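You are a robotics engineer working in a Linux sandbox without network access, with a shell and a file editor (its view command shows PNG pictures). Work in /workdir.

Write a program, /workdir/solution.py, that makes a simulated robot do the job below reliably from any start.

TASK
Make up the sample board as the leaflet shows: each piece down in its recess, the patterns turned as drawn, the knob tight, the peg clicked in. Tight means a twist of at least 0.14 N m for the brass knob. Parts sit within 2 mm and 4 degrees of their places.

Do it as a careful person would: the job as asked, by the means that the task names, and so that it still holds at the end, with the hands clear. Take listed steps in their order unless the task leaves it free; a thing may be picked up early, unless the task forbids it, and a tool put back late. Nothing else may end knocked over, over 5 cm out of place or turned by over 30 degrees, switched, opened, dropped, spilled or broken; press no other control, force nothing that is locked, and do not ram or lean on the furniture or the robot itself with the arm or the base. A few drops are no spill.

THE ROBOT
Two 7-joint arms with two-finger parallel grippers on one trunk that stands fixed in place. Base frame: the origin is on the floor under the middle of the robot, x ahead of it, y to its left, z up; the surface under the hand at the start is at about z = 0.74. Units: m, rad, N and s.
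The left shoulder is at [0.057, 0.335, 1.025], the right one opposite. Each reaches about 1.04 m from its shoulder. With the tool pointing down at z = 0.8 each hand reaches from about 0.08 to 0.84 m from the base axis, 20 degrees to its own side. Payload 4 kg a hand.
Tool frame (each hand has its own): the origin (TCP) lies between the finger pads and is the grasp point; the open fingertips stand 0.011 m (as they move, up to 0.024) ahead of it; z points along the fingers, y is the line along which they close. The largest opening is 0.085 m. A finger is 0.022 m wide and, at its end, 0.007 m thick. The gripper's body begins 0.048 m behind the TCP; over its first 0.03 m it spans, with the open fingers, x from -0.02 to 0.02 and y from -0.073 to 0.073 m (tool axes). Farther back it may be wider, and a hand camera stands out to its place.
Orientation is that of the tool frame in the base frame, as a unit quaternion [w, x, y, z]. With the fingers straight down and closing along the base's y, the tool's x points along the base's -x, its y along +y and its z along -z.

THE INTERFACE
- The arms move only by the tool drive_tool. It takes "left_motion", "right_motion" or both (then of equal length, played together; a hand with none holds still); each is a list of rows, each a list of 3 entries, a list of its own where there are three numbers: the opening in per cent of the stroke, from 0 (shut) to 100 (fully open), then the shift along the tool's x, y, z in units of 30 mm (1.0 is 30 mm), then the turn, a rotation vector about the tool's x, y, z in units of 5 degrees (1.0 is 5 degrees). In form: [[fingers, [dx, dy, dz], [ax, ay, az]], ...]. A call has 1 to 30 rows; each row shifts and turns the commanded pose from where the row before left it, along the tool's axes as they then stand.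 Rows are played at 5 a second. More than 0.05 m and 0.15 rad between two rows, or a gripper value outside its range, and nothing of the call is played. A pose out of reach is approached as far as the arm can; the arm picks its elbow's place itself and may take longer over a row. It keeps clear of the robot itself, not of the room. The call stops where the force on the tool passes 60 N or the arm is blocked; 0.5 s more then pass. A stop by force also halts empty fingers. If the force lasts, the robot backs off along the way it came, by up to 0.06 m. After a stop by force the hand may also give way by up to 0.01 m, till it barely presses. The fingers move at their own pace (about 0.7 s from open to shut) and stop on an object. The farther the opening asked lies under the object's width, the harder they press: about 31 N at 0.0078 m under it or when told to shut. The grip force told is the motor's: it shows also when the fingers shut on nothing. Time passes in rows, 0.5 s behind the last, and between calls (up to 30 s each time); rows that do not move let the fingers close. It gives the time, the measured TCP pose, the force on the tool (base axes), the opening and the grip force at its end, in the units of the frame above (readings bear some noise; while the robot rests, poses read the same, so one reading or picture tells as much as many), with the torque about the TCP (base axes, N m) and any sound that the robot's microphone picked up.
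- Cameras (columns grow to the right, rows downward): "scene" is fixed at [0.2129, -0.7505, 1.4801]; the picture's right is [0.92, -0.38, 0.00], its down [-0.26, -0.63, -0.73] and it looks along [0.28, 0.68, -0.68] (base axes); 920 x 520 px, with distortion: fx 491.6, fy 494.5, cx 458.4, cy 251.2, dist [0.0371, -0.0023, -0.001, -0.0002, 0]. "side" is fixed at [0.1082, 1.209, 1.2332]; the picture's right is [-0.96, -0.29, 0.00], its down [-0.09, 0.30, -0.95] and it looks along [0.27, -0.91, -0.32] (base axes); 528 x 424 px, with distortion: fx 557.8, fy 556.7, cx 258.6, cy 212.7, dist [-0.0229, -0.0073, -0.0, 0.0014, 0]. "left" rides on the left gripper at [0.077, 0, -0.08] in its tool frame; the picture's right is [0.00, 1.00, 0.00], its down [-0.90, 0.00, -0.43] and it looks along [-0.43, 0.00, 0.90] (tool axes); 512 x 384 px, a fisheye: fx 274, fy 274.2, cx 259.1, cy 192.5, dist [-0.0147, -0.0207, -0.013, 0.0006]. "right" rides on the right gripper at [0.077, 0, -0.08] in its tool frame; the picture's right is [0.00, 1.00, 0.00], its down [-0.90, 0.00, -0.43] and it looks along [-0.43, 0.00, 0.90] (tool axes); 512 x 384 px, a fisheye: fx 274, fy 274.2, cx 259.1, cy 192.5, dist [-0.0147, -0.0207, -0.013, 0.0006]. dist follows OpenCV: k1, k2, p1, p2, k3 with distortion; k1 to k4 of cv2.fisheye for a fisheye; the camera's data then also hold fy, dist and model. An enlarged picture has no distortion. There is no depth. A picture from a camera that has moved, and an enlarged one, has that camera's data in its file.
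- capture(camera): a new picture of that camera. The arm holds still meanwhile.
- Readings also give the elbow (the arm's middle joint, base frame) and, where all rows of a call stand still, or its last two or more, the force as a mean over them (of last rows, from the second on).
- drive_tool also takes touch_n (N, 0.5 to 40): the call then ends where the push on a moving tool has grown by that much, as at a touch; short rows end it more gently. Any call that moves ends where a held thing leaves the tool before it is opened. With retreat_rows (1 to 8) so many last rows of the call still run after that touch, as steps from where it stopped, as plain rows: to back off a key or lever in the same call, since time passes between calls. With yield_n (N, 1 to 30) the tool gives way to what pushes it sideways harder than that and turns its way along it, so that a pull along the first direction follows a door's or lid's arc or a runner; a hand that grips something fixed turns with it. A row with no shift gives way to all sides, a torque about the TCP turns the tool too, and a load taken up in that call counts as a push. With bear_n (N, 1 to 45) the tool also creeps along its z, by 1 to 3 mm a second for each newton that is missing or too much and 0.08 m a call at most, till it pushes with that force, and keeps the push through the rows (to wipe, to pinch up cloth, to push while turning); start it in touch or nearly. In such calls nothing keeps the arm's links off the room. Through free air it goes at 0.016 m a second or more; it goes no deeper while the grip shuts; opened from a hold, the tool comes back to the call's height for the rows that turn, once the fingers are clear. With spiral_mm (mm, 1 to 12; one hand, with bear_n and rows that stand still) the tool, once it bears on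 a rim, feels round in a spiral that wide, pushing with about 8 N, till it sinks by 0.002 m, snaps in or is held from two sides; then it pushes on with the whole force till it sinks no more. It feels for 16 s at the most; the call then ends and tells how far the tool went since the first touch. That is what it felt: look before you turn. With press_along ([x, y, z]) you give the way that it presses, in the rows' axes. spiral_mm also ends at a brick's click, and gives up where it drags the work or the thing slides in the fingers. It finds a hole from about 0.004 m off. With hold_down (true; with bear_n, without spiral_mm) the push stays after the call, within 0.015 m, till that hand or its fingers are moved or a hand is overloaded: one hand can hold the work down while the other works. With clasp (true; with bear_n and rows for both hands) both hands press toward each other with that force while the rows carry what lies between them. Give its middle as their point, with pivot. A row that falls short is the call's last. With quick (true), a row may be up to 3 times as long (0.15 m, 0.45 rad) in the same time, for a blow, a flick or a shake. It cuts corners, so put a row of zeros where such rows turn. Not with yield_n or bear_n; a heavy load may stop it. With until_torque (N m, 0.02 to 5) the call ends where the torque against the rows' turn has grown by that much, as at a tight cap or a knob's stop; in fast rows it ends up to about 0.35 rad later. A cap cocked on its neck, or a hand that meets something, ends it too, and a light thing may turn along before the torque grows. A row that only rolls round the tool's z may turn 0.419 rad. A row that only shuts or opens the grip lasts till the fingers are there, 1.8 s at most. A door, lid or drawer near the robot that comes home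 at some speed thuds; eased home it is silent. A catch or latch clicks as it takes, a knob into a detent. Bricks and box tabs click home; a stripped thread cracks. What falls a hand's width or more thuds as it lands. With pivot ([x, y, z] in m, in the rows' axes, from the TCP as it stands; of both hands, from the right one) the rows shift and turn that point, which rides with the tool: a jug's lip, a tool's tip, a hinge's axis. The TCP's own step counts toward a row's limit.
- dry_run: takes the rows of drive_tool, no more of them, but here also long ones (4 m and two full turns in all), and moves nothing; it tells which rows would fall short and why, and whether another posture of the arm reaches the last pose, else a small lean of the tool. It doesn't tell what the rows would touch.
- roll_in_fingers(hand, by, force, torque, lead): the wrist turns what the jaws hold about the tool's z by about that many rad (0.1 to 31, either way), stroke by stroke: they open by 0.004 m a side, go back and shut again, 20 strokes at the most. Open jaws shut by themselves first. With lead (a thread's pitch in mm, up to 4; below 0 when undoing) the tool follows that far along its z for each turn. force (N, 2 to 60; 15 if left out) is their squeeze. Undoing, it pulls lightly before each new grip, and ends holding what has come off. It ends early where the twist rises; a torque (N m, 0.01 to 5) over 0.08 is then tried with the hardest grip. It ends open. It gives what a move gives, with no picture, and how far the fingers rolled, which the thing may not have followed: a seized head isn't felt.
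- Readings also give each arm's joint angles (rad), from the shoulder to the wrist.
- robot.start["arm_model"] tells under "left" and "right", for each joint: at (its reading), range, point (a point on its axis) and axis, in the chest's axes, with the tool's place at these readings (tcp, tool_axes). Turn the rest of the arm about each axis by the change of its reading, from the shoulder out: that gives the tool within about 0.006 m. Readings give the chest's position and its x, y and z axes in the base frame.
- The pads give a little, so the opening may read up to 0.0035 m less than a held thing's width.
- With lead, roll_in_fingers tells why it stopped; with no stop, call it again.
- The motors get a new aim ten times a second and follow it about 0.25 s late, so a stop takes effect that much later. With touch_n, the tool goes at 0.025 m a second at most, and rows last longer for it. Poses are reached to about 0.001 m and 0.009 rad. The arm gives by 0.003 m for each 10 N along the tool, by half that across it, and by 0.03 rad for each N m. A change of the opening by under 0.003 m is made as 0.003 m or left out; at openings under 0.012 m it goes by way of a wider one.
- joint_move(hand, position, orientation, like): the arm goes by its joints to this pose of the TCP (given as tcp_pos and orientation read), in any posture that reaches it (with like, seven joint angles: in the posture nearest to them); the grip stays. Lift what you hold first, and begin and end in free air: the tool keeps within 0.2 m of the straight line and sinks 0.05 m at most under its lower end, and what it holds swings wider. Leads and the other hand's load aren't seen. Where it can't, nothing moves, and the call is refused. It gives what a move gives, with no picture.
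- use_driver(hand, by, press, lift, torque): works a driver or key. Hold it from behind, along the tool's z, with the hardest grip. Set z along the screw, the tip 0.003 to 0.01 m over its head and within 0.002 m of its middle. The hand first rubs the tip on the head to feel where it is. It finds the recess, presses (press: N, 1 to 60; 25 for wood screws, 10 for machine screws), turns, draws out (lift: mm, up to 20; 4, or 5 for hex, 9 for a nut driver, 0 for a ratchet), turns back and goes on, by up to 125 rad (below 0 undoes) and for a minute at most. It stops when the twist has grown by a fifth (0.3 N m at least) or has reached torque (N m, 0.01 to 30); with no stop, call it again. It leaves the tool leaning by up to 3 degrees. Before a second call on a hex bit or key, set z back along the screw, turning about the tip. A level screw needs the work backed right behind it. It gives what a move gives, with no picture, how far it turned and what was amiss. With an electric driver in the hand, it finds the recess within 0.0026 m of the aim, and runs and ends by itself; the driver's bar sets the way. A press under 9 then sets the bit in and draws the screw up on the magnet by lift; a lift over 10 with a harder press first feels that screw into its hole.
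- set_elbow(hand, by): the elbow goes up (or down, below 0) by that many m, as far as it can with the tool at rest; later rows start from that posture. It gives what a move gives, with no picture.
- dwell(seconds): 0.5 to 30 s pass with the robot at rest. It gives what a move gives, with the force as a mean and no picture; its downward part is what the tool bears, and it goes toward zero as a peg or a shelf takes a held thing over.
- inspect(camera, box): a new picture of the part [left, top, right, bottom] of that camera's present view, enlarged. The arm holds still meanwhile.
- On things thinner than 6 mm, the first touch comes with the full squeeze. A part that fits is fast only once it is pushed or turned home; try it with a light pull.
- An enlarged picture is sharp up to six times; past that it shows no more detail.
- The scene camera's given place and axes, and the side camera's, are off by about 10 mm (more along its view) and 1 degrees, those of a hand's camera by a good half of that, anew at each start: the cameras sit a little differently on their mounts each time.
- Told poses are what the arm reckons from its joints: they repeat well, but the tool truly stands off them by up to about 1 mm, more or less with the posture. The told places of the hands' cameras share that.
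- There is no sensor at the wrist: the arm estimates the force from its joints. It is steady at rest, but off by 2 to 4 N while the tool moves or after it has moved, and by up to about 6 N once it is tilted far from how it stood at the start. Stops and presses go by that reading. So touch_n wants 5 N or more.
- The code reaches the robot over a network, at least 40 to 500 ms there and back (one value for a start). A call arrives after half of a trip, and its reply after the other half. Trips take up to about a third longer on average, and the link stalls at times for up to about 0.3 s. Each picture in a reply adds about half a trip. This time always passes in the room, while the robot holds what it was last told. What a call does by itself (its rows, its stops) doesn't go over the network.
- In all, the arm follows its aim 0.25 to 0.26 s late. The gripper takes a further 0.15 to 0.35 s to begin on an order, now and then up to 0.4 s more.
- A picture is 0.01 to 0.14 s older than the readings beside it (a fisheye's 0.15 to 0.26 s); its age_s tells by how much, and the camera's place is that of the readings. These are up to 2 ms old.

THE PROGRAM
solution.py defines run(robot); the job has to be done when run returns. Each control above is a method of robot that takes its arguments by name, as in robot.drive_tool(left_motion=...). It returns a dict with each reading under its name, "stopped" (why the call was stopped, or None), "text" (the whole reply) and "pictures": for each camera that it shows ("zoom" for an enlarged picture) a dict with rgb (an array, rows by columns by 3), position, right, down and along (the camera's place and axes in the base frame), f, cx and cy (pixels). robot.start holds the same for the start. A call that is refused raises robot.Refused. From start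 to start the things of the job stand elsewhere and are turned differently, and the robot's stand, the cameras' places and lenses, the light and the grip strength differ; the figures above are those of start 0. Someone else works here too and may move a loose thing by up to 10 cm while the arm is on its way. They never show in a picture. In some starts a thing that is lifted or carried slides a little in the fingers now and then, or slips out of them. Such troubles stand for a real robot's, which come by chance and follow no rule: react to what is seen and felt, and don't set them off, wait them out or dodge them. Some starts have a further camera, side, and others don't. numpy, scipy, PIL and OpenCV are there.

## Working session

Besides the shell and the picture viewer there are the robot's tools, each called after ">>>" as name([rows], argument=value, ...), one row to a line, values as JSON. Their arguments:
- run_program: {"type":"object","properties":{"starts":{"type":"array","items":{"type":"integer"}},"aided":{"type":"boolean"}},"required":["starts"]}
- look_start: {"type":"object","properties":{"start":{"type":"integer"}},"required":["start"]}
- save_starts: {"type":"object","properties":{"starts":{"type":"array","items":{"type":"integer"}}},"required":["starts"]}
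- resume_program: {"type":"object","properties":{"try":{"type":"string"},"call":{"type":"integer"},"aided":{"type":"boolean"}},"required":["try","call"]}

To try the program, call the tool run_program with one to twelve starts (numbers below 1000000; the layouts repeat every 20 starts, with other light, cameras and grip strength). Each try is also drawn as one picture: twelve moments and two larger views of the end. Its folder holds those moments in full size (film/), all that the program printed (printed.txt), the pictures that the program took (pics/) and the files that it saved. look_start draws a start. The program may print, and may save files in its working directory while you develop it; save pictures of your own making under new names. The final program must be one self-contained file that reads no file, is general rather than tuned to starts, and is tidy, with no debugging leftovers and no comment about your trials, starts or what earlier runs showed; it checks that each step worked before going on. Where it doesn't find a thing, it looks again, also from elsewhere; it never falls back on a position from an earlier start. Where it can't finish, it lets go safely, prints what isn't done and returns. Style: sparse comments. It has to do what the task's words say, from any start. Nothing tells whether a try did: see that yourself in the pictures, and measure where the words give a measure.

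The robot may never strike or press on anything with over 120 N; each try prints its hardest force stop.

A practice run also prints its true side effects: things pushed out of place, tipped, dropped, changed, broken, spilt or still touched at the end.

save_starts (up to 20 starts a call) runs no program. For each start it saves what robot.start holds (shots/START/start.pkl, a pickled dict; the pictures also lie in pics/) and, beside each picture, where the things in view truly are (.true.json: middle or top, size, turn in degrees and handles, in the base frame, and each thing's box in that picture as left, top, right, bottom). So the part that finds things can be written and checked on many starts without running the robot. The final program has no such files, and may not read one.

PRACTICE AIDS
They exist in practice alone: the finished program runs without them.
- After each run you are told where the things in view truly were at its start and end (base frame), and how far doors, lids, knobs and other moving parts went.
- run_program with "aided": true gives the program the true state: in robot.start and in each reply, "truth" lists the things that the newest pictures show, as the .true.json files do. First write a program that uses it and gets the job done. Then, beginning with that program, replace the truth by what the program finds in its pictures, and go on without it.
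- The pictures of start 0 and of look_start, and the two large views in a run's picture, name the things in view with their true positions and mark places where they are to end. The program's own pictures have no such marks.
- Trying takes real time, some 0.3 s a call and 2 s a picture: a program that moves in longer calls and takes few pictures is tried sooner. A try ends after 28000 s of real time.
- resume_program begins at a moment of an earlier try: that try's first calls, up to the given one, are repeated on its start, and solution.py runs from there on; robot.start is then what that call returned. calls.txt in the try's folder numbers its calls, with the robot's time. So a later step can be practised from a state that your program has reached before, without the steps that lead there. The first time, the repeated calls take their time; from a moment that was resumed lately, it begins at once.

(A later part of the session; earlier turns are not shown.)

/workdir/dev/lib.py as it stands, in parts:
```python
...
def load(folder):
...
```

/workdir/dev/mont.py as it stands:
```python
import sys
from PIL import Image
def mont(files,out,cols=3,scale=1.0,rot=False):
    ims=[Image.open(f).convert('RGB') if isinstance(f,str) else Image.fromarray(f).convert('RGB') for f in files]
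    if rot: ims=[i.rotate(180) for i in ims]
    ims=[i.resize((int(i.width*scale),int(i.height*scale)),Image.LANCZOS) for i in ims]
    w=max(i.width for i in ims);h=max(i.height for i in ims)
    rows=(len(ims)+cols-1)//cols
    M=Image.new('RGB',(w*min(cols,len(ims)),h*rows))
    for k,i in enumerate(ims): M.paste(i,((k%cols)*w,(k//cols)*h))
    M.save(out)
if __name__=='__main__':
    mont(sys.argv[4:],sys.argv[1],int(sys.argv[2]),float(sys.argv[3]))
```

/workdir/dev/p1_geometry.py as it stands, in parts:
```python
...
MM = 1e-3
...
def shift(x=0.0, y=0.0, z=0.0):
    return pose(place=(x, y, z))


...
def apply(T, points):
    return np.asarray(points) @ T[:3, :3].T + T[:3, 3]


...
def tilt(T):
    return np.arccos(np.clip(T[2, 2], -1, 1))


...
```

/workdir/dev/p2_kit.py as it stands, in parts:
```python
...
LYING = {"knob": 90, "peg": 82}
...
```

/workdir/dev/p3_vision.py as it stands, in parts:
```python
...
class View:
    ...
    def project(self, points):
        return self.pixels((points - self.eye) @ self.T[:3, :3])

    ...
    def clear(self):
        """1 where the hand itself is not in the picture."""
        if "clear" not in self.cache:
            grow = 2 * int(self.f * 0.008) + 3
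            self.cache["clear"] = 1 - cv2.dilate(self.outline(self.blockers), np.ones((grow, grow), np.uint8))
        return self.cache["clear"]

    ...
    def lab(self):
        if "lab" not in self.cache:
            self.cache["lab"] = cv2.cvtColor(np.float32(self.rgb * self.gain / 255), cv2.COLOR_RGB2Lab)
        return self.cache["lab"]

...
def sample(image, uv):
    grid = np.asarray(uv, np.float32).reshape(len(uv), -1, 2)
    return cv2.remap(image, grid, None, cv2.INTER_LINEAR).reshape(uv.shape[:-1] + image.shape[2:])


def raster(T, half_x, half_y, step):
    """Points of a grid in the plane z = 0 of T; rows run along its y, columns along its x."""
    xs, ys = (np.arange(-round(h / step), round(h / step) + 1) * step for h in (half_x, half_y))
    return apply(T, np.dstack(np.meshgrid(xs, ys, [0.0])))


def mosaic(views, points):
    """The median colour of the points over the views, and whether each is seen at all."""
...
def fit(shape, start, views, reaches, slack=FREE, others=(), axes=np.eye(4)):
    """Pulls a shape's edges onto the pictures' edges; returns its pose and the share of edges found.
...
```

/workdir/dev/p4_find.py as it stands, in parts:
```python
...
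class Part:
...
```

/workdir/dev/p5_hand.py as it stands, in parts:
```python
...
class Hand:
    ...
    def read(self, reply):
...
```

```bash
cd /workdir/dev && cat p7_*.py debug.py build.sh
```

```text
# ---------------------------------------------------------------- the job

def reconcile(sightings, guess, height):
    """The correction of a camera's mount, and the pose of the board, on which several sightings agree."""
    def misfit(x):
        correction, board = nudged(np.eye(4), x[:6]), nudged(guess, x[6:])
        errors = [apply(told @ correction @ seen, patch) - apply(board, patch) for told, seen, patch in sightings]
        return np.r_[np.ravel(errors) / MM, x[:6] / 0.02, (board[2, 3] - height) / 1e-5, board[:2, 2] / 1e-4]

    best = least_squares(misfit, np.zeros(12), x_scale=1e-3)
    note('reconcile', np.abs(best.fun[:-9]).max(), nudged(guess, best.x[6:])[:3, 3] / MM, best.x[:6] / MM)  #D
    if np.abs(best.fun).max() > 2.5:
        raise Trouble("the board has been moved")
    return nudged(np.eye(4), best.x[:6]), nudged(guess, best.x[6:])


class Job:
    def __init__(self, robot):
        self.robot = robot
        self.hands = [Hand(robot, name) for name in ("left", "right")]
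        self.steps = [[Slot(*entry) for entry in step] for step in STEPS]
        self.bench = Bench(shift(0.5, 0, 0.74 + BOARD_HEIGHT) @ turn(-90 * DEG * Z))
        self.unsure, self.doubted = None, False

    def park(self, hand):
        if not hand.parked:
            place = hand.shoulder + (0.3, 0.21 * hand.side, -0.02)
            self.travel(hand, hand.over(place, np.clip(hand.last_joint, -2.5, 2.5)))
            hand.parked = True

    def use(self, hand):
        self.park(self.hands[hand is self.hands[0]])
        hand.parked = False

    def lifted(self, hand, T, like=()):
        """The pose, raised until the hand clears all parts in it, or in all the poses given."""
        low = min(lowest(hand.solids(P)) for P in like or [T])
        tops = [apply(part.T, part.shape.corners)[:, 2].max() for part in self.bench.loose]
        return shift(z=max(0, max([self.bench.board[2, 3] + 0.032] + tops) + 6 * MM - low)) @ T

    def travel(self, hand, goal):
        """Takes the hand to a pose, over the parts and round the leaflet."""
        bench = self.bench
        start, end = self.lifted(hand, hand.aim), self.lifted(hand, goal)
        first, options = len(hand.route([start])), []
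        for back in (0, 0.05, 0.1, 0.15, 0.2):
            via = [shift(*-back * bench.board[:3, 1]) @ T for T in (start, end)]
            via = [hand.within_reach(self.lifted(hand, T, hand.route([start] + via)[first:]), 0.728) for T in via]
            room = min(gap(hand.solids(T), bench.leaflet) for T in hand.route([start] + via)[first:] + [end])
            options.append((back / 50 - room, back, via))
            if room > 0.015:
                break
        hand.move(start, *min(options)[2], end, goal)

    # ------------------------------------------------------------ getting to know the bench

    def seek_board(self):
        """Looks for the board from high above, and from elsewhere if need be; returns the picture that shows it."""
        bench = self.bench
        for aside in ((0, 0, 0), (-0.1, -0.12, 0), (-0.1, 0.12, 0), (0.08, 0, 0)):
            tag('seek')  #D
            view, = self.close_looks(bench.board[:3, 3] + aside, 0.25, 1)
            T, support = bench.find_board(view, 0.22, 40)
            note('seek', support, (T - bench.board)[:3, 3] / MM); keep(board=T)  #D
            if support > 0.55:
                bench.move_board(T)
                return view
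        raise Trouble("the board was not found")

    def sight_board(self, hand, stances):
        """The board from the next stance that shows it: the camera's told pose, the board's in the camera, a patch of it."""
        bench = self.bench
        middle = bench.board[:3, 3] + 0.04 * unit((hand.shoulder - bench.board[:3, 3]) * (1, 1, 0))
        for roll, dx, dy in stances:
            hand.width = STROKE
            hand.move(hand.over(middle + (0.055 * dx, 0.055 * dy * hand.side, 0.13), hand.side * roll * DEG))
            tag('cal')  #D
            view = hand.look(apply(hand.at, 0.13 * Z), 0.11)
            T, support = bench.find_board(view, 0.035, 2)
            keep(board=T)  #D
            if support > 0.8:
                points = raster(T, 0.13, 0.13, 5 * MM)
                hand.greys.append(sample(view.rgb, view.project(points))[view.sees(points)])
                return view.tool @ MOUNT, inv(view.T) @ T, apply(inv(T), hand.at[:3, 3]) * (1, 1, 0) + slab(120, 120, 0)
        raise Trouble("the board is not where it was")

    def calibrate(self, hand):
        """Finds how the hand's camera sits on its mount, and where exactly the board is."""
        bench = self.bench
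        self.use(hand)
        stances = iter(((-135, -1, -1), (-45, 1, 1), (45, -1, 1), (135, 1, -1), (90, 0, 0), (0, -1, 0)))
        sightings = [self.sight_board(hand, stances) for _ in range(3)]
        _, board = reconcile(sightings, bench.board, bench.board[2, 3])
        spot = apply(board, (-0.08 * hand.side, -0.079, tip_length(0)))
        touch = tool_pose(spot, heading(-hand.side * board[:3, 0]))
        hand.width = 0
        hand.move(backed(touch, 0.06), backed(touch, 0.018))
        felt = hand.feel(backed(touch, -0.012))
        height = hand.at[2, 3] - tip_length(0)
        hand.move(backed(touch, 0.08))
        if not felt:
            raise Trouble("the board was not felt")
        hand.correction, bench.board = reconcile(sightings + [self.sight_board(hand, stances)], board, height)

    def sweep(self, hand, spread=1.0):
        """Pictures of the hand's side of the table."""
        self.use(hand)
        hand.width, views = STROKE, []
        for dx, dy in ((0.11, 0.24), (0, 0.24), (-0.11, 0.24), (-0.11, 0.42), (0, 0.42), (0.11, 0.42)):
            place = self.bench.board[:3, 3] + (dx * spread, (0.33 + (dy - 0.33) * spread ** 2) * hand.side, 0.26)
            self.travel(hand, hand.over(place, -hand.side * 150 * DEG / spread))
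            views.append(hand.look(apply(hand.at, (-0.01, 0, 0.26)), 0.2))
        return views

    def close_looks(self, place, radius, count=2):
        """Pictures of a place from near by and from different sides."""
        hand = min(self.hands, key=lambda h: norm(h.shoulder - place) + 0.08 * h.parked)
        self.use(hand)
        hand.width, views, facings = STROKE, [], []
        for _ in range(count):
            options = []
            for facing, higher in itertools.product(np.arange(0, 360, 15) * DEG, (0, 0.06, 0.15)):
                wish = tool_pose(place + 0.025 * compass(facing) + (0.04 + radius + higher) * Z, facing)
                tool = hand.within_reach(wish)
                cost = (min(hand.strain(tool), 20) + (norm((tool - wish)[:3, 3]) + higher) / 0.03
                        + abs(hand.posture(tool)[2] - hand.last_joint) / 3
                        + sum(3 * max(0, 1.9 - abs(wrap(facing - f))) for f in facings))
                options.append((cost, tool, facing))
            choice = cheapest(options, lambda T, _: 0 if gap(hand.solids(T), self.bench.leaflet) > 0.012 else np.inf)
            if not choice:
                raise Trouble("the leaflet is in the way")
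            facings.append(choice[1])
            self.travel(hand, choice[0])
            views.append(hand.look(place, radius))
        return views

    def locate(self, kind, place):
        """Looks closely for a part at a place, in any stance; tells whether it is there."""
        tag('locate', kind=kind, place=place)  #D
        radius, count, enough = (0.05, 2, 0.42) if kind in LYING else (0.075, 3, 0.55)
        part, support = self.bench.find_in_any_stance(kind, place, self.close_looks(place, radius, count), 0.024)
        if part: note('  locate', kind, support, part.place / MM, tilt(part.T) / DEG, (part.place - place) / MM); keep(fit=part.T)  #D
        if support > enough:
            self.bench.loose.append(part)
        return support > enough

    def take_stock(self, plans, views):
        self.bench.find_slabs(plans, views)
        for kind in self.bench.missing()[::-1]:
            if kind != "trim":
                any(self.locate(kind, place) for place in self.bench.leads(kind, plans[0], views))
        note('missing', self.bench.missing())  #D

    def explore(self):
        views, boards = [], []
        self.seek_board()
        for hand in sorted(self.hands, key=lambda h: h.parked):
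            if not self.attempt(self.calibrate, hand):
                self.seek_board()
                self.calibrate(hand)
            views += self.sweep(hand)
            boards.append(self.bench.board)
        plan = Plan(views, boards[0], 0.62, 0.36)
        self.bench.find_leaflet(plan, views)
        self.bench.find_mats(plan, boards)
        self.take_stock([plan], views)

    def search_near(self, place):
        frame = shift(*place[:2], self.bench.board[2, 3])
        if BOARD.distance(apply(inv(self.bench.board), frame[:3, 3])) < 0.02:
            self.seek_board()
        tag('near', place=place)  #D
        views = self.close_looks(frame[:3, 3], 0.16, 3)
        self.take_stock([Plan(views, shift(z=higher) @ frame, 0.22, 0.22) for higher in (0, 15 * MM)], views)

    def search_table(self, spread):
        views, board = [self.seek_board()], self.bench.board
        tag('table')  #D
        views += self.close_looks(board[:3, 3], 0.18)
        for hand in sorted(self.hands, key=lambda h: h.parked):
            views += self.sweep(hand, spread)
        self.take_stock([Plan(views, board, 0.75, 0.4), Plan(views, shift(z=15 * MM) @ board, 0.2, 0.2)], views)

    # ------------------------------------------------------------ moving parts

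    def pick(self, hand, part, hold):
        bench, place = self.bench, part.place
        self.use(hand)
        hand.tried.append(hold)
        note('PICK', hand.name, part.kind, place / MM, 'lean', hold.lean, hold.cost)  #D
        hand.width = crowding(bench, part, part.T @ hold.T, hold.width, PICK_SPARES)[1]
        self.travel(hand, backed(part.T @ hold.T, 0.05))
        tag('pick', kind=part.kind, T=part.T)  #D
        if not bench.refind(part, hand.look(place, 0.03 + part.shape.size.max() / 2)):
            raise Trouble(f"the {part.kind} is no longer where it was", place)
        grip = part.T @ hold.T
        tightness, opening = crowding(bench, part, shift(z=0.5 * MM) @ grip, hold.width, PICK_SPARES)
        if tightness == np.inf:
            raise Trouble(f"the {part.kind} needs another hold")
        hand.width = opening
        hand.move(backed(grip, 0.035))
        touched = hand.feel(grip, force=8, step=5 * MM) and norm((hand.at - grip)[:3, 3]) > 2 * MM
        if not touched:
            hand.grip(hold.width - 9 * MM)
        note(' grip', touched, hand.opening / MM, hand.force, (hand.at - grip)[:3, 3] / MM, tightness)  #D
        if not -4.5 * MM < hand.opening - hold.width < 2.5 * MM:
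            hand.grip(opening)
            hand.move(backed(grip, 0.05))
            bench.loose.remove(part)
            raise Trouble(f"the fingers did not get hold of the {part.kind}", place)
        bench.loose.remove(part)
        hand.part, hand.hold, hand.grasp = part, hold, hold.squared(inv(hand.at) @ part.T)
        for listener in self.hands:
            listener.heard = ""

    def see_held(self, hand, radius, lower=0.0):
        """Looks how the part sits in the fingers; returns the picture and the part's pose in it.

        lower: how much lower than it looks the part has been felt to hang."""
        shape = hand.part.shape
        tag('hover', kind=hand.part.kind, T=hand.at @ hand.grasp)  #D
        view = hand.look(apply(hand.at, hand.grasp[:3, 3] + radius / 4 * X), radius)
        starts = [view.tool @ shift(dx * MM, 0, dz * MM) @ hand.grasp for dx in (0, 5, -5) for dz in (0, 4)]
        # The pads keep a flat part lined up, but now and then it pivots between them.
        slacks = [(0.02, 0.5 * MM, 0.02, 0.005, pivot, 0.01) for pivot in (0.5, 0.008)] if hand.part.flat else [FREE]
        fits = [best_fit(shape, starts, [view], (4, 3, 2, 1.5), (1.2, 1, 1), slack, axes=view.tool) for slack in slacks]
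        (T, support), (square, square_support) = fits[0], fits[-1]
        if support < square_support + 0.1 and norm(rotvec(T @ inv(square))) > 3 * DEG:
            T, support = square, square_support
        sight = view.eye - T[:3, 3]
        T = shift(*sight * (EDGE_SHRINK * hand.part.flat - lower / sight[2])) @ T
        change = inv(view.tool) @ T; keep(fit=T)  #D
        note(' held', support, (change - hand.grasp)[:3, 3] / MM, rotvec(change @ inv(hand.grasp)) / DEG)  #D
        if support > 0.35:
            hand.grasp = inv(view.tool) @ T
        return view, view.tool @ hand.grasp

    def set_down(self, hand, T):
        part = hand.part
        note('SET DOWN', part.kind, T[:3, 3] / MM, tilt(T) / DEG)  #D
        self.travel(hand, shift(z=0.025) @ T @ hand.hold.T)
        self.see_held(hand, 0.03 + part.shape.size.max() / 2)
        goal = T @ inv(hand.grasp)
        hand.move(shift(z=0.015) @ goal)
        hand.feel(shift(z=-0.015) @ goal)
        note(' touch', (hand.at - goal)[:3, 3] / MM)  #D
        hand.let_go()
        self.unsure = T[:3, 3]
        hand.rise(0.05)
        if part.flat:
            self.bench.loose.append(Part(part.kind, T))
        if part.flat or self.locate(part.kind, T[:3, 3]):
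            self.unsure = None

    def line_up(self, hand, seat, lower):
        """Brings the held part over its seat; returns the board's pose as seen together with the part."""
        bench, part = self.bench, hand.part
        self.travel(hand, self.lifted(hand, bench.board @ seat @ inv(hand.grasp)))
        view, held = self.see_held(hand, 0.085 if part.flat else 0.045, lower)
        board, support = bench.board_in(view, [(part.shape, held)])
        if support < (0.3 if self.doubted else 0.55):
            self.doubted = True
            raise Trouble(f"the place for the {part.kind} is not where it was", apply(bench.board, seat[:3, 3]))
        if part.flat:
            return board
        shape, at = LANDMARKS[part.kind]
        T, _ = fit(shape, board @ at, [view], (2, 1.5, 1, 1), (2 * MM, 2 * MM) + (1e-5,) * 4, [(part.shape, held)])
        note(' landmark', _, (T - board @ at)[:3, 3] / MM); keep(board=T @ inv(at))  #D
        return T @ inv(at)

    def insert(self, hand, seat):
        """Lowers the held part until it has found its way in; returns its seat as seen."""
        part, lower = hand.part, 0.0
        rim, entered, force = FITS.get(part.kind, FITS["flat"])
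        for attempt in range(4):
            seen = self.line_up(hand, seat, lower) @ seat
            home = seen @ inv(hand.grasp)
            if crowding(self.bench, part, shift(z=2.5 * MM) @ home, hand.hold.width, (2,))[0] == np.inf:
                raise Trouble(f"the {part.kind} has slid too far in the fingers")
            hand.move(shift(z=rim + 0.009) @ home)
            hand.feel(shift(z=entered - 9 * MM) @ home, force=force)
            note(' touch', (hand.at - home)[:3, 3] / MM, rotvec(hand.at @ inv(home)) / DEG, hand.force)  #D
            if hand.at[2, 3] - home[2, 3] > entered and attempt > 0:
                hand.feel_round(force)
                note(' spiral', (hand.at - home)[:3, 3] / MM, rotvec(hand.at @ inv(home)) / DEG, hand.force)  #D
            if hand.at[2, 3] - home[2, 3] < entered:
                return seen
            if attempt == 0 and MM < (early := hand.at[2, 3] - home[2, 3] - rim) < 5 * MM:
                lower = early
        raise Trouble(f"the {part.kind} does not go in", home[:3, 3])

    def poise(self, place, width):
        """Brings the handiest hand upright over a place; returns it and its pose at that place."""
        options = [(hand.strain(tool) + hand.parked + abs(hand.posture(tool)[2] - hand.last_joint) / 3, hand, tool)
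                   for hand in self.hands for tool in (tool_pose(place, a * DEG) for a in range(0, 360, 30))]
        choice = cheapest(options, lambda _, tool: crowding(self.bench, None, tool, width, (1,))[0])
        if not choice:
            raise Trouble("there is no room for the fingers")
        hand, tool = choice
        self.use(hand)
        hand.width = width
        self.travel(hand, backed(tool, 0.015))
        return choice

    def tighten(self, seat, hand, tool):
        """Screws the knob down the stud; tells whether it is tight. A knob that binds early is undone a turn."""
        shape, tight = SHAPES["knob"], False
        for _ in range(10):
            tag('screw', kind='knob', T=seat)  #D
            view = hand.look(seat[:3, 3], 0.045)
            starts = [shift(z=height * MM) @ seat for height in (0, 3, 6, 9)]
            T, support = best_fit(shape, starts, [view], (3, 2, 1.5), (1.2, 1, 1), (1 * MM, 1 * MM, 0.01, 0.1, 0.1, 0.1))
            height = T[2, 3] - seat[2, 3]
            note(' screw', support, (T - seat)[:3, 3] / MM, tilt(T) / DEG, tight); keep(fit=T)  #D
            if support < 0.4 or tight and height < 2 * MM:
                return tight
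            hand.move(shift(z=height) @ tool)
            if tight:
                hand.roll(-1, 2 * TIGHT)
            tight = hand.roll(2, TIGHT)
        return False

    def clicked(self):
        return any(sound in hand.heard for hand in self.hands for sound in ("snap", "click"))

    def click(self, seat):
        """Presses on the peg's head with shut fingers; tells whether it clicked."""
        hand, tool = self.poise(seat[:3, 3] + (SHAPES["peg"].size[2] / 2 + tip_length(0)) * Z, 0)
        hand.feel(backed(tool, -0.022), backed(tool, 0.01), force=32)
        note(' pressed', (hand.at - tool)[:3, 3] / MM, hand.heard)  #D
        hand.rise(0.05)
        return self.clicked()

    def is_seated(self, part, views=None):
        """Whether the part is seen to lie down in its place, in these views or else in closer ones."""
        tag('check', kind=part.kind, T=part.T)  #D
        looks = views or self.close_looks(part.place, 0.04 + part.shape.size.max() / 2)
        T, support = best_fit(part.shape, [part.T], looks, (4, 3, 2, 1.5), (1.2, 1, 1),
                              (2 * MM, 2 * MM, 5 * MM, 0.2, 0.2, 0.05), placed(self.bench.parts(but=part)))
        off = apply(T, part.shape.corners) - apply(part.T, part.shape.corners)
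        note(' seated', support, off.mean(0) / MM, off[:, 2].max() / MM, tilt(T) / DEG, part.shows_in(looks)); keep(fit=T)  #D
        down = off[:, 2].max() < (4.2 if part.kind == "peg" else 2.8) * MM
        true = support > 0.4 and down and norm(off.mean(0)[:2]) < 4.5 * MM and part.shows_in(looks)
        return true or bool(views) and self.is_seated(part)

    def sign_off(self, slot, part, tight, views=None):
        """Counts a part as fitted once it is down in its place and fast."""
        if not self.is_seated(part, views):
            raise Trouble(f"the {part.kind} is not down in its place", part.place)
        if not (part.flat or tight or part.kind == "peg" and (self.clicked() or self.click(part.T))):
            raise Trouble(f"the {part.kind} is not fast", part.place)
        slot.part, self.unsure, self.doubted = part, None, False
        self.bench.fitted.append(part)
        for hand in self.hands:
            hand.tried.clear()

    def fit_part(self, hand, slot, seat):
        part = Part(slot.kind, self.bench.board @ seat)
        seen = self.insert(hand, seat)
        hand.let_go()
        self.unsure = part.place
        tight = part.kind == "knob" and self.tighten(seen, hand, seen @ hand.hold.T)
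        hand.rise(0.05)
        tag('check', kind=part.kind, T=part.T)  #D
        self.sign_off(slot, part, tight, [hand.look(part.place, 0.04 + part.shape.size.max() / 2)])

    def adopt(self, slot, found, seat):
        """Finishes a part that was found in its place already."""
        part, tight = Part(slot.kind, self.bench.board @ seat), False
        note('ADOPT', part.kind)  #D
        self.bench.loose.remove(found)
        self.unsure, slot.adoptions = part.place, slot.adoptions + 1
        if part.kind == "knob":
            upright = next(hold for hold in HOLDS["knob"] if hold.final)
            hand, tool = self.poise((part.T @ upright.T)[:3, 3], upright.width + 12 * MM)
            tight = self.tighten(part.T, hand, tool)
            hand.rise(0.05)
        self.sign_off(slot, part, tight)

    # ------------------------------------------------------------ the steps

    def advance(self, slots, idle):
        """Makes one move toward filling one of the slots."""
        bench, kind = self.bench, slots[0].kind
        planner = Planner(bench, self.hands, slots)
        if holding := [hand for hand in self.hands if hand.part]:
            self.put_aside(holding[0], planner)
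        elif self.unsure is not None:
            place, self.unsure = self.unsure, None
            self.search_near(place)
        elif not any(part.kind == kind for part in bench.loose):
            self.search_table(1 + 0.15 * ((idle + 1) % 4))
        elif lodged := planner.lodged():
            self.adopt(*lodged)
        elif not (self.act(planner) or self.act(Planner(bench, self.hands, slots, daring=True))):
            part = next(part for part in bench.loose if part.kind == kind)
            bench.loose.remove(part)
            raise Trouble(f"the {kind} cannot be taken hold of", part.place)

    def act(self, planner):
        """Fits a part, or else prepares for that; tells whether either could be planned."""
        if choice := planner.direct():
            hand, part, hold, slot, seat = choice
            self.pick(hand, part, hold)
            self.fit_part(hand, slot, seat)
        elif choice := planner.preparation():
            part, hand, hold, T = choice
            self.pick(hand, part, hold)
            self.set_down(hand, T)
        return bool(choice)

    def put_aside(self, hand, planner):
        choice = planner.detour(hand.part, [(0, hand, hand.hold)])
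        self.set_down(hand, choice[2] if choice else hand.part.T)

    def attempt(self, action, *arguments):
        """Carries an action out; tells whether it went without trouble."""
        try:
            action(*arguments)
            return True
        except (Trouble, self.robot.Refused) as trouble:
            note('TROUBLE', trouble)  #D
            print(f"Setback: {trouble}")
            if getattr(trouble, "place", None) is not None:
                self.unsure = trouble.place
            return False

    def fill(self, slots):
        """Fills slots of one kind, for as long as there is progress."""
        idle = 0
        while (empty := [slot for slot in slots if not slot.part]) and idle < 16:
            self.attempt(self.advance, empty, idle)
            idle = 0 if any(slot.part for slot in empty) else idle + 1

    def review(self, slots):
        """Looks over the board and takes note of any part that is no longer in its place."""
        bench = self.bench
        views = [self.seek_board()]
        for slot in slots:
            if slot.part and not (slot.part.flat and slot.part.shows_in(views) or self.is_seated(slot.part)):
                print(f"Setback: the {slot.kind} has left its place")
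                bench.fitted.remove(slot.part)
                self.unsure, slot.part = slot.part.place, None

    def complete(self, slots):
        for _ in range(3):
            for _, group in itertools.groupby(slots, key=lambda slot: slot.kind):
                self.fill(list(group))
            if not all(slot.part for slot in slots):
                break
            if self.attempt(self.review, slots) and all(slot.part for slot in slots):
                return True
        return False

    def withdraw(self, hand):
        """Puts down what the hand may still hold where it came from, and takes the hand out of the way."""
        if hand.part:
            self.set_down(hand, hand.part.T)
        self.park(hand)

    def work(self):
        slots, done = [], any(self.attempt(self.explore) for _ in range(3))
        for step in self.steps:
            if ONLY: step = [slot for slot in step if slot.kind in ONLY]  #D
            slots += step
            if not step: continue  #D
            done = done and self.complete(slots)
        for hand in 2 * sorted(self.hands, key=lambda h: not h.part):
            self.attempt(self.withdraw, hand)
        left = [slot.kind for slot in slots if not slot.part] or ["the last check"]
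        print("The sample board is made up." if done else f"Not done: {', '.join(left)}.")


def clicked(hand):
    return "snap" in hand.heard or "click" in hand.heard


def run(robot):
    job = Job(robot)
    JOBS.append(job)  #D
    job.work()


import pickle, time, traceback
np.set_printoptions(precision=1, suppress=True, linewidth=200)
LOG, JOBS, TAG, NOTES = [], [], {}, []
CLOCK = [0.0]
ONLY = None
STANCE = []
def note(*items):
    NOTES.append('%5.0f ' % CLOCK[0] + ' '.join('%.2f' % i if isinstance(i, (float, np.floating)) else str(i) for i in items))
def tag(name, **more):
    TAG.clear(); TAG.update(more, tag=name)
def keep(**more):
    LOG[-1].update(more)
_look, _read, _run = Hand.look, Hand.read, run
def look(self, point, radius):
    v = _look(self, point, radius)
    b = JOBS[0].bench
    LOG.append(dict(TAG, hand=self.name, tool=v.tool, opening=self.opening, correction=self.correction, gain=v.gain, time=CLOCK[0],
                    bench=b and (b.board, [(m.size, T) for m, T in b.mats], [T for _, T in b.leaflet], [(p.kind, p.T) for p in b.loose], [(p.kind, p.T) for p in b.fitted])))
    return v
def read(self, reply):
    _read(self, reply); CLOCK[0] = reply['time_s']
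    lines = [l for l in reply['text'].splitlines() if not l.startswith(('left_', 'right_', 'chest', 'time_s', 'left joints', 'right joints'))]
    text = ' / '.join(lines)
    if 'changed by as much' in text: text = text.replace(reply['stopped'] or '', 'TOUCH')
    if text and CLOCK[0] > 0: TEXTS.append('%5.0f ' % CLOCK[0] + text)
TEXTS = []
Hand.look, Hand.read = look, read
def run(robot):
    t0 = time.process_time()
    try:
        _run(robot)
    except Exception:
        print(traceback.format_exc()[-700:])
    finally:
        print('sim %.0f cpu %.0f' % (CLOCK[0], time.process_time() - t0))
        pickle.dump((LOG, None), open('log.pkl', 'wb'))
        open('notes.txt', 'w').write('\n'.join(NOTES) + '\n')
        open('texts.txt', 'w').write('\n'.join(TEXTS) + '\n')
#!/bin/bash
cd /workdir/dev
if [ "$1" = final ]; then cat p[0-9]*_*.py | grep -v '#D$' > ../solution.py
else cat p[0-9]*_*.py debug.py > ../solution.py; echo "$1" >> ../solution.py; fi
python3 -m py_compile ../solution.py && wc -l ../solution.py; rm -rf ../__pycache__
```

```bash
cd /workdir/dev && cat ed.py t30.py t48.py sum.sh lib.py; ls ../runs | tail -30; ls ../shots | tr '\n' ' '; python3 - <<'E'
import pickle,glob,numpy as np
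np.set_printoptions(precision=2,suppress=True,linewidth=200)
for f in sorted(glob.glob('/workdir/shots/*/start.pkl'),key=lambda f:int(f.split('/')[-2])):
    s=pickle.load(open(f,'rb'))
    print(f.split('/')[-2], np.array(s['left_joint angles']), np.array(s['right_joint angles']))
print(s['arm_model']['left']['range'], s['arm_model']['right']['range'])
E
```

```text
def sub(f,a,b,n=1):
    s=open(f).read(); assert s.count(a)>=1,(f,a); open(f,'w').write(s.replace(a,b,n))
def between(f,a,b,new):
    s=open(f).read(); i=s.index(a); j=s.index(b,i) if b else len(s); open(f,'w').write(s[:i]+new+s[j:])
exec(open('lib.py').read())
class R: pass
for s in map(int,sys.argv[1:]):
    b=bench(s); r=R(); r.start=pickle.load(open(f'/workdir/shots/{s}/start.pkl','rb'))
    job=Job(r); out=[]; t0=time.time()
    for step in job.steps:
        for kind,slots in itertools.groupby(step,key=lambda s:s.kind):
            slots=list(slots);n=0
            while (empty:=[q for q in slots if not q.part]) and n<5:
                P=Planner(b,job.hands,empty);t=time.time()
                if c:=P.direct():
                    hand,part,hold,slot,seat=c
                    pc=P.pick_cost(part,hold);st=max(hand.strain(part.T@hold.T),hand.strain(b.board@seat@hold.T))
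                    if pc>1.3 or st>1.2 or abs(hold.lean)>10: out.append('%s:%s l%d c%.1f s%.1f'%(kind,hand.name[0],hold.lean,pc,st))
                    b.loose.remove(part);part.T=b.board@seat;b.fitted.append(part);slot.part=part;n=0
                elif c:=P.preparation():
                    part,hand,hold,T=c;n+=1
                    out.append('[%s/%s %s l%d c%.1f t%d>%d %.0fs]'%(kind,part.kind,hand.name[0],hold.lean,P.pick_cost(part,hold),tilt(part.T)/DEG,round(tilt(T)/DEG),time.time()-t));part.T=T
                else: out.append('NO '+kind);break
                for h in job.hands: h.parked=h is not hand
    print(s,'%.0fs'%(time.time()-t0),'; '.join(out),flush=True)
exec(open('lib.py').read())
rows=[];ims=[]
for d in sorted(glob.glob('../runs/01[0-6]_*')):
    V,_=load(d)
    for v in V:
        e=v.e
        if e.get('tag') not in('check','pick') or 'fit' not in e or e['kind'] in LYING or tilt(e['fit'])>.8: continue
        p=Part(e['kind'],e['fit']);s=max(fit(c,p.T,[v],(1.2,),(1e-5,)*6)[1] for c in p.shape.contours)
        if s<.6: continue
        P=raster(shift(z=p.shape.size[2]/2),*(p.shape.size[:2]/2-3*MM),1.5*MM);lab,seen=mosaic([v],apply(p.T,P))
        q=identify(p.shape,p.T,[v]);ok=p.shows_in([v]);c=np.median(lab[seen],0)
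        rows.append((p.kind,c,ok,d[-11:],e['tag']))
        if not ok:
            print(d[-11:],round(e['time']),e['tag'],p.kind,c.round(),round(seen.mean(),2),q and q.kind)
            ims.append(cv2.resize(v.rgb,(200,200),interpolation=cv2.INTER_AREA))
pickle.dump(rows,open('/tmp/col.pkl','wb'))
for k in COLOURS:
    a=np.array([r[1] for r in rows if r[0]==k]);t=a[:,1:]/(a[:,:1]+16)
    print(k,len(a),COLOURS[k],np.percentile(a,(0,50,100),axis=0).T.round().tolist(),np.percentile(t,(0,50,100),axis=0).T.astype(float).round(2).tolist())
while len(ims)%6: ims.append(ims[0]*0)
cv2.imwrite('/tmp/a.png',np.vstack([np.hstack(ims[i:i+6]) for i in range(0,len(ims),6)])[...,::-1])
#!/bin/bash
# summary of notes of the runs given by a glob
for d in /workdir/runs/$1; do echo "== $(basename $d): $(tail -n 2 $d/printed.txt | tr '\n' ' ') touches $(grep -c ' touch .*\] \[' $d/notes.txt) seeks $(grep -c seek $d/notes.txt) seated $(grep -c seated $d/notes.txt)"
grep -E "TROUBLE|short|spiral|SET DOWN|pressed|missing \['" $d/notes.txt | cut -c1-${2:-130}; done
import glob,sys,pickle,json,time
for _f in sorted(glob.glob('/workdir/dev/p[0-9]*_*.py')): exec(compile(open(_f).read(),_f,'exec'))
STANCE=[]
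note=lambda *a:None
keep=tag=lambda *a,**k:None
sys.path.insert(0,'/workdir/dev')
from mont import mont
np.set_printoptions(precision=2,suppress=True,linewidth=170)
def truth(s):
    seen={}
    for f in glob.glob(f'/workdir/shots/{s%20}/pics/*.true.json'):
        for t in json.load(open(f))['things']: seen[(t['name'],tuple(t['centre']))]=t
    return list(seen.values())
def draw(view,items,im=None,k=1):
    im=cv2.resize(view.rgb,None,fx=k,fy=k,interpolation=cv2.INTER_CUBIC) if im is None else im
    for it in items:
        shape,T=it[:2];col=it[2] if len(it)>2 else (255,0,0)
        p,_=shape.edges(apply(inv(T),view.eye))
        for u,v in (view.project(apply(T,p))+.5)*k-.5:
            if 0<=u<im.shape[1]-1 and 0<=v<im.shape[0]-1: cv2.circle(im,(int(round(u)),int(round(v))),1 if k>1 or view.f>600 else 0,col,-1)
    return im
def load(folder):
    LOG,extra=pickle.load(open(folder+'/log.pkl','rb'))
    N={k.split()[0]:k for k in SHAPES};n=lambda k:N[k.split()[0]]
    for e in LOG:
        if 'kind' in e: e['kind']=n(e['kind'])
        if e.get('bench'): e['bench']=(*e['bench'][:3],*[[(n(k),T) for k,T in l] for l in e['bench'][3:]])
    fs=sorted(glob.glob(folder+'/pics/*zoom.png'),key=lambda f:int(f.split('/')[-1].split('_')[0]));out=[]
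    for e,f in zip(LOG,fs):
        c=json.load(open(f[:-3]+'json'));c['rgb']=cv2.imread(f)[...,::-1].copy()
        v=View(c,e.get('gain',1.));v.tool=e['tool'];v.T=v.tool@MOUNT@e['correction'];v.blockers=hand_solids(v.tool,e['opening']);v.e=e;v.file=f;out.append(v)
    return out,extra
def survey(s):
    return load(glob.glob(f'/workdir/runs/00[567]_start{s}')[0])
def crop(view,items,half=55,k=2.5):
    im=draw(view,items,k=k);c=np.round(view.project(items[0][1][:3,3])*k).astype(int);h=int(half*k)
    return cv2.getRectSubPix(im,(2*h,2*h),(float(c[0]),float(c[1])))
def balanced(s):
    V,B=survey(s)
    for h in B:
        if h not in('left','right'): continue
        P=raster(B[h],.13,.13,.005)
        g=0.37*255/np.median(np.vstack([sample(v.rgb,v.project(P))[v.sees(P)] for v in V if v.e['tag']=='cal' and v.e['hand']==h]),axis=0)
        for v in V:
            if v.e['hand']==h: v.gain=g
    return V,B
def planpic(plan,bench):
    im=np.clip(cv2.cvtColor(plan.lab,cv2.COLOR_Lab2RGB)*290,0,255).astype('u1')
    px=lambda P:(apply(inv(plan.frame),P)[...,:2]/plan.step+np.array(plan.seen.shape[::-1])//2).round().astype(np.int32)
    for sh,T in bench.solids():
        for part in sh.parts: cv2.polylines(im,[cv2.convexHull(px(apply(T,part)))],True,(255,0,0))
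    for p in bench.loose:
        if p.kind=='patterned': cv2.circle(im,tuple(px(apply(p.T,(.02,.02,0)))),3,(0,0,255),-1)
    im=im[::-1].copy()
    for p in bench.loose:
        u,v=px(p.place);cv2.putText(im,p.kind[:2]+'%d'%(tilt(p.T)/DEG),(u-14,len(im)-v+4),0,.38,(0,0,200) if p.kind!='peg' else (0,255,255))
    return im
def bench(s):
    B,m,l,p=pickle.load(open(f'/tmp/bench{s}.pkl','rb'));b=Bench(B);b.mats=[(Slab(*z/MM,spacing=.01),T) for z,T in m];b.leaflet=[(LEAFLET,T) for T in l];b.loose=[Part({k.split()[0]:k for k in SHAPES}[q[0]],q[1]) for q in p];return b
def bench_of(v):
    B,m,l,p,f=v.e['bench'];b=Bench(B);b.mats=[(Slab(*z/MM,spacing=.01),T) for z,T in m];b.leaflet=[(LEAFLET,T) for T in l];b.loose=[Part(*q) for q in p];b.fitted=[Part(*q) for q in f];return b
010_start7
011_start13
011_start7
012_start23
012_start28
012_start31
012_start33
012_start36
012_start39
013_start23
013_start28
013_start31
013_start33
013_start36
013_start39
014_start0
014_start4
014_start7
015_start2
015_start7
016_start33
016_start41
016_start45
016_start46
016_start49
016_start50
016_start52
016_start54
016_start55
016_start57
0 1 10 106 11 110 12 13 14 15 16 17 18 19 2 21 26 27 3 30 37 4 43 46 47 5 50 6 61 63 66 67 7 70 77 8 81 86 9 90 0 [-0.52  0.51 -1.09  1.53  0.46  1.37  2.53] [ 0.3   0.39 -0.37  1.36  0.14  1.42  2.47]
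1 [-0.61  0.56 -1.19  1.62  0.53  1.33  2.48] [-0.12  0.58 -0.76  1.42  0.4   1.3   2.47]
2 [-0.41  0.37 -0.83  1.43  0.28  1.46  2.72] [-0.02  0.58 -0.7   1.33  0.37  1.36  2.47]
3 [ 0.16  0.31 -0.45  1.42  0.13  1.44  2.54] [-0.56  0.57 -1.22  1.53  0.55  1.42  2.45]
4 [-0.02  0.25 -0.55  1.51  0.13  1.42  2.61] [-0.23  0.57 -0.89  1.44  0.45  1.34  2.46]
5 [-0.12  0.43 -0.61  1.36  0.24  1.42  2.66] [-0.25  0.29 -0.83  1.56  0.21  1.39  2.54]
6 [-0.66  0.44 -1.18  1.46  0.4   1.51  2.64] [-0.24  0.57 -0.89  1.46  0.45  1.32  2.46]
7 [ 0.13  0.35 -0.53  1.41  0.18  1.43  2.48] [-0.6   0.62 -1.34  1.49  0.6   1.5   2.4 ]
8 [-0.14  0.49 -0.71  1.39  0.32  1.37  2.57] [-0.46  0.56 -1.12  1.48  0.5   1.42  2.46]
9 [-0.39  0.65 -1.    1.45  0.55  1.34  2.5 ] [-0.15  0.32 -0.77  1.53  0.22  1.38  2.5 ]
10 [ 0.33  0.4  -0.38  1.29  0.14  1.47  2.45] [-0.8   0.62 -1.51  1.55  0.62  1.55  2.43]
11 [ 0.05  0.3  -0.52  1.51  0.15  1.38  2.56] [-0.12  0.58 -0.78  1.41  0.41  1.32  2.46]
12 [ 0.06  0.23 -0.42  1.5   0.09  1.43  2.65] [-0.21  0.54 -0.85  1.4   0.4   1.38  2.5 ]
13 [-0.27  0.54 -0.9   1.45  0.42  1.35  2.49] [-0.41  0.52 -1.01  1.5   0.45  1.36  2.52]
14 [-0.34  0.51 -0.85  1.59  0.4   1.23  2.56] [-0.07  0.55 -0.72  1.32  0.35  1.41  2.5 ]
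15 [-0.37  0.58 -0.82  1.46  0.43  1.28  2.66] [-0.18  0.3  -0.78  1.55  0.21  1.38  2.53]
16 [-0.1   0.33 -0.42  1.44  0.13  1.4   2.82] [-0.18  0.57 -0.83  1.44  0.42  1.31  2.46]
17 [-0.48  0.58 -1.2   1.44  0.54  1.49  2.43] [-0.15  0.3  -0.79  1.46  0.22  1.46  2.51]
18 [-0.31  0.49 -0.73  1.46  0.33  1.32  2.7 ] [-0.23  0.51 -0.81  1.44  0.37  1.35  2.54]
19 [-0.07  0.29 -0.66  1.44  0.17  1.47  2.55] [-0.52  0.6  -1.18  1.56  0.56  1.36  2.42]
21 [-0.46  0.59 -1.21  1.41  0.55  1.51  2.42] [-0.2   0.57 -0.84  1.47  0.43  1.29  2.46]
26 [-0.42  0.41 -0.89  1.45  0.32  1.44  2.67] [ 0.14  0.36 -0.56  1.33  0.19  1.5   2.46]
27 [ 0.1   0.38 -0.59  1.44  0.21  1.38  2.44] [-0.29  0.56 -0.91  1.52  0.46  1.27  2.47]
30 [ 0.24  0.38 -0.43  1.43  0.16  1.37  2.47] [-0.87  0.59 -1.54  1.54  0.59  1.58  2.48]
37 [-0.06  0.36 -0.74  1.49  0.24  1.39  2.45] [-0.27  0.29 -0.87  1.52  0.22  1.43  2.54]
43 [-0.06  0.52 -0.62  1.44  0.3   1.29  2.56] [-0.72  0.55 -1.39  1.47  0.54  1.57  2.49]
46 [ 2.32 -0.81  1.4   1.65  0.8   1.64  2.22] [ 0.    0.35 -0.68  1.41  0.22  1.45  2.46]
47 [ 0.02  0.33 -0.63  1.46  0.2   1.41  2.49] [-0.35  0.56 -0.98  1.5   0.47  1.34  2.47]
50 [ 0.24  0.64 -0.46  1.2   0.28  1.37  2.46] [-0.8   0.58 -1.48  1.52  0.58  1.56  2.47]
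61 [-0.1   0.2  -0.55  1.57  0.1   1.41  2.68] [-0.11  0.33 -0.78  1.43  0.23  1.47  2.48]
63 [-0.15  0.56 -0.84  1.32  0.41  1.44  2.48] [-0.47  0.56 -1.19  1.39  0.51  1.52  2.46]
66 [-0.21  0.46 -0.68  1.54  0.3   1.24  2.62] [-0.1   0.34 -0.76  1.47  0.23  1.42  2.47]
67 [-0.24  0.53 -0.85  1.44  0.4   1.35  2.51] [-0.24  0.52 -0.86  1.4   0.39  1.4   2.52]
70 [-0.02  0.55 -0.68  1.29  0.34  1.41  2.5 ] [-0.56  0.58 -1.22  1.52  0.54  1.43  2.45]
77 [ 0.1   0.32 -0.52  1.43  0.16  1.43  2.52] [-0.47  0.61 -0.99  1.41  0.51  1.4   2.62]
81 [-0.77  0.49 -1.34  1.49  0.48  1.54  2.58] [-0.36  0.59 -1.03  1.5   0.51  1.34  2.43]
86 [-0.22  0.41 -0.67  1.46  0.26  1.36  2.68] [ 0.27  0.38 -0.41  1.39  0.15  1.4   2.47]
90 [ 0.1   0.53 -0.49  1.28  0.24  1.39  2.56] [ 0.68  0.48  1.19  1.57 -0.45  1.4  -2.59]
106 [-0.67  0.46 -1.19  1.5   0.42  1.48  2.61] [-0.23  0.56 -0.87  1.47  0.43  1.31  2.47]
110 [ 0.12  0.35 -0.52  1.5   0.18  1.34  2.49] [-0.56  0.56 -1.12  1.43  0.5   1.46  2.59]
[[-3.05433, 3.05433], [-2.19911, 2.19911], [-3.05433, 3.05433], [0.03491, 2.53073], [-3.05433, 3.05433], [-2.04204, 2.04204], [-3.05433, 3.05433]] [[-3.05433, 3.05433], [-2.19911, 2.19911], [-3.05433, 3.05433], [0.03491, 2.53073], [-3.05433, 3.05433], [-2.04204, 2.04204], [-3.05433, 3.05433]]
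```

```bash
cd /workdir/runs && head -20 016_start46/notes.txt | cut -c1-250; head -8 016_start46/texts.txt | cut -c1-300; grep -n "TROUBLE\|short\|PICK" 016_start50/notes.txt | head -30 | cut -c1-250
```

```text
    6   short left [-3.8 54.  -2.8] [0.2 0.  3. ] None [ 3.1 -0.9  1.6  1.3  0.9  1.7  1.7] [  59.4  141.5 -233.4   -0.3]
    7   short left [-4.2 53.4 -2.6] [0.3 0.2 2.5] None [ 3.1 -0.8  1.6  1.3  0.8  1.7  1.7] [  59.4  141.6 -232.7   -0.6]
    8   short left [-3.3 53.4 -1.8] [ 0.6 -0.3  2.5] None [ 3.1 -0.8  1.6  1.3  0.9  1.7  1.7] [  59.3  140.6 -232.6   -0.4]
    8 TROUBLE the left hand was held up on its way
    9   short left [-8.4 62.6 -1.9] [ 0.6  0.  32. ] None [ 3.1 -0.8  1.6  1.3  0.9  1.7  1.7] [  59.5  141.2 -231.8   -0.5]
   10   short left [-6.8 62.6 -1.6] [ 0.9  0.1 31.2] None [ 3.1 -0.8  1.7  1.3  0.9  1.7  1.7] [  59.6  140.9 -230.9   -1. ]
   11   short left [-6.1 62.1 -0.4] [ 1.3 -0.2 30.6] None [ 3.1 -0.8  1.6  1.3  0.9  1.7  1.7] [  59.5  140.1 -229.7   -0.7]
   11 TROUBLE the left hand was held up on its way
   13   short left [-5.3 60.9 -0.4] [ 1.6  0.3 30.2] None [ 3.1 -0.8  1.6  1.3  0.8  1.7  1.7] [  59.6  140.1 -229.5   -1.7]
   14   short left [-4.  60.2  0. ] [ 1.6  0.3 29.7] None [ 3.1 -0.8  1.7  1.3  0.8  1.7  1.7] [  59.7  140.5 -228.7   -1.7]
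   15   short left [-3.1 59.8  0.8] [ 1.6  0.3 29.2] None [ 3.1 -0.8  1.7  1.3  0.8  1.7  1.7] [  59.8  140.8 -227.9   -1.7]
   15 TROUBLE the left hand was held up on its way
    6 left hand out of reach, approached as far as the arm can: row 7 (row 7: joint 1 at its end (1 is at the shoulder); short by 0.012 m and 0.017 rad)
    7 left hand out of reach, approached as far as the arm can: row 1 (row 1: joint 1 at its end (1 is at the shoulder); short by 0.026 m and 0.017 rad)
    8 left hand out of reach, approached as far as the arm can: row 1 (row 1: joint 1 at its end (1 is at the shoulder); short by 0.026 m and 0.017 rad)
    9 left hand out of reach, approached as far as the arm can: row 2 (row 2: joint 1 at its end (1 is at the shoulder); short by 0.032 m and 0.122 rad)
   10 left hand out of reach, approached as far as the arm can: row 1 (row 1: joint 1 at its end (1 is at the shoulder); short by 0.031 m and 0.122 rad)
   11 left hand out of reach, approached as far as the arm can: row 1 (row 1: joint 1 at its end (1 is at the shoulder); short by 0.031 m and 0.122 rad)
   13 left hand out of reach, approached as far as the arm can: row 2 (row 2: joint 1 at its end (1 is at the shoulder); short by 0.03 m and 0.122 rad)
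   14 left hand out of reach, approached as far as the arm can: row 1 (row 1: joint 1 at its end (1 is at the shoulder); short by 0.03 m and 0.122 rad)
29:  120 PICK left trim [535.4 197.8 754.9] lean 0 0.00
36:  138 PICK left white tile [469.  245.5 754.9] lean 0 0.00
43:  161 PICK right white tile [315.   89.9 755.8] lean 0 0.00
46:  173 TROUBLE the white tile slipped out of the fingers
50:  184 PICK right white tile [346.8  13.  768.1] lean 0 0.00
57:  202 PICK right white tile [ 496.6 -540.3  756.2] lean 0 0.00
67:  226 PICK right white tile [ 455.8 -344.9  755.3] lean 0 0.00
70:  238 TROUBLE the white tile slipped out of the fingers
77:  287 PICK left white tile [372.6 197.8 755.7] lean 0 0.00
87:  310 PICK left white tile [384.9 308.2 755.7] lean 0 0.00
94:  332 PICK right white tile [ 388.  -568.4  752.1] lean 0 0.00
101:  351 PICK right white tile [ 296.2 -508.6  755.8] lean -10 1.00
113:  438 PICK left white tile [380.1 -52.7 770.7] lean 0 0.00
124:  469 PICK right cream sample [ 515.5 -301.8  756. ] lean 0 0.00
132:  494 PICK right yellow sample [472.6 153.8 756. ] lean 0 0.00
139:  516 PICK left orange sample [471.8 349.  751.2] lean 0 0.00
149:  540 PICK left patterned tile [384.2 114.9 755.6] lean 0 0.00
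156:  562 PICK right patterned tile [ 448.6 -433.7  756.3] lean 0 0.00
159:  571 TROUBLE the patterned tile slipped out of the fingers
162:  580 PICK right patterned tile [ 447.5 -434.9  754.6] lean 0 0.00
165:  591 TROUBLE the patterned tile slipped out of the fingers
168:  601 PICK right patterned tile [ 446.8 -435.7  755.7] lean 0 0.00
176:  623 PICK right patterned tile [284.1 166.8 755.9] lean 0 0.00
179:  638 TROUBLE the patterned tile slipped out of the fingers
183:  648 PICK right patterned tile [464.8 -93.7 763.8] lean 10 1.00
190:  670 PICK left patterned tile [ 265.4 -318.   751.6] lean 0 0.00
191:  675   short left [ 12.9 100.4  23.2] [  0.6   1.  -17.3] None [ 0.8  1.1 -1.1  1.3  1.1  1.4  1.7] [  58.5   97.5 -221.    20.5]
192:  676   short left [ 13.1 100.8  23.7] [  0.8   1.  -17.5] None [ 0.8  1.1 -1.1  1.3  1.1  1.4  1.7] [  58.3   96.9 -220.9   20.4]
193:  676   short left [ 13.1 100.8  23.7] [  0.8   1.  -17.5] None [ 0.8  1.1 -1.1  1.3  1.1  1.4  1.7] [  58.3   96.9 -220.9   20.4]
194:  676 TROUBLE the left hand was held up on its way
```

```bash
cd /workdir/dev && export OMP_NUM_THREADS=1 OPENBLAS_NUM_THREADS=1 && mkdir -p old/v16 && cp p[0-9]*_*.py old/v16/ && cat > t49.py <<'E'
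exec(open('lib.py').read())
rows=[]
for d in sorted(glob.glob('../runs/01[0-6]_*')):
    V,_=load(d)
    for v in V:
        e=v.e
        if e.get('tag') not in('check','pick') or 'fit' not in e or e['kind'] in LYING or tilt(e['fit'])>.8: continue
        p=Part(e['kind'],e['fit']);s=max(fit(c,p.T,[v],(1.2,),(1e-5,)*6)[1] for c in p.shape.contours)
        P=raster(shift(z=p.shape.size[2]/2),*(p.shape.size[:2]/2-3*MM),1.5*MM);lab,seen=mosaic([v],apply(p.T,P))
        rgb=sample(v.rgb,v.project(apply(p.T,P)))
        rows.append(dict(kind=p.kind,lab=lab[seen],P=P[seen],rgb=rgb[seen],s=s,run=d[-11:],tag=e['tag'],t=e['time'],seen=seen.mean(),gain=v.gain))
        v.cache.clear()
pickle.dump(rows,open('/tmp/col2.pkl','wb'))
print(len(rows))
E
time python3 t49.py
```

```text
1014
real	0m46.446s
user	0m46.075s
sys	0m1.104s
```

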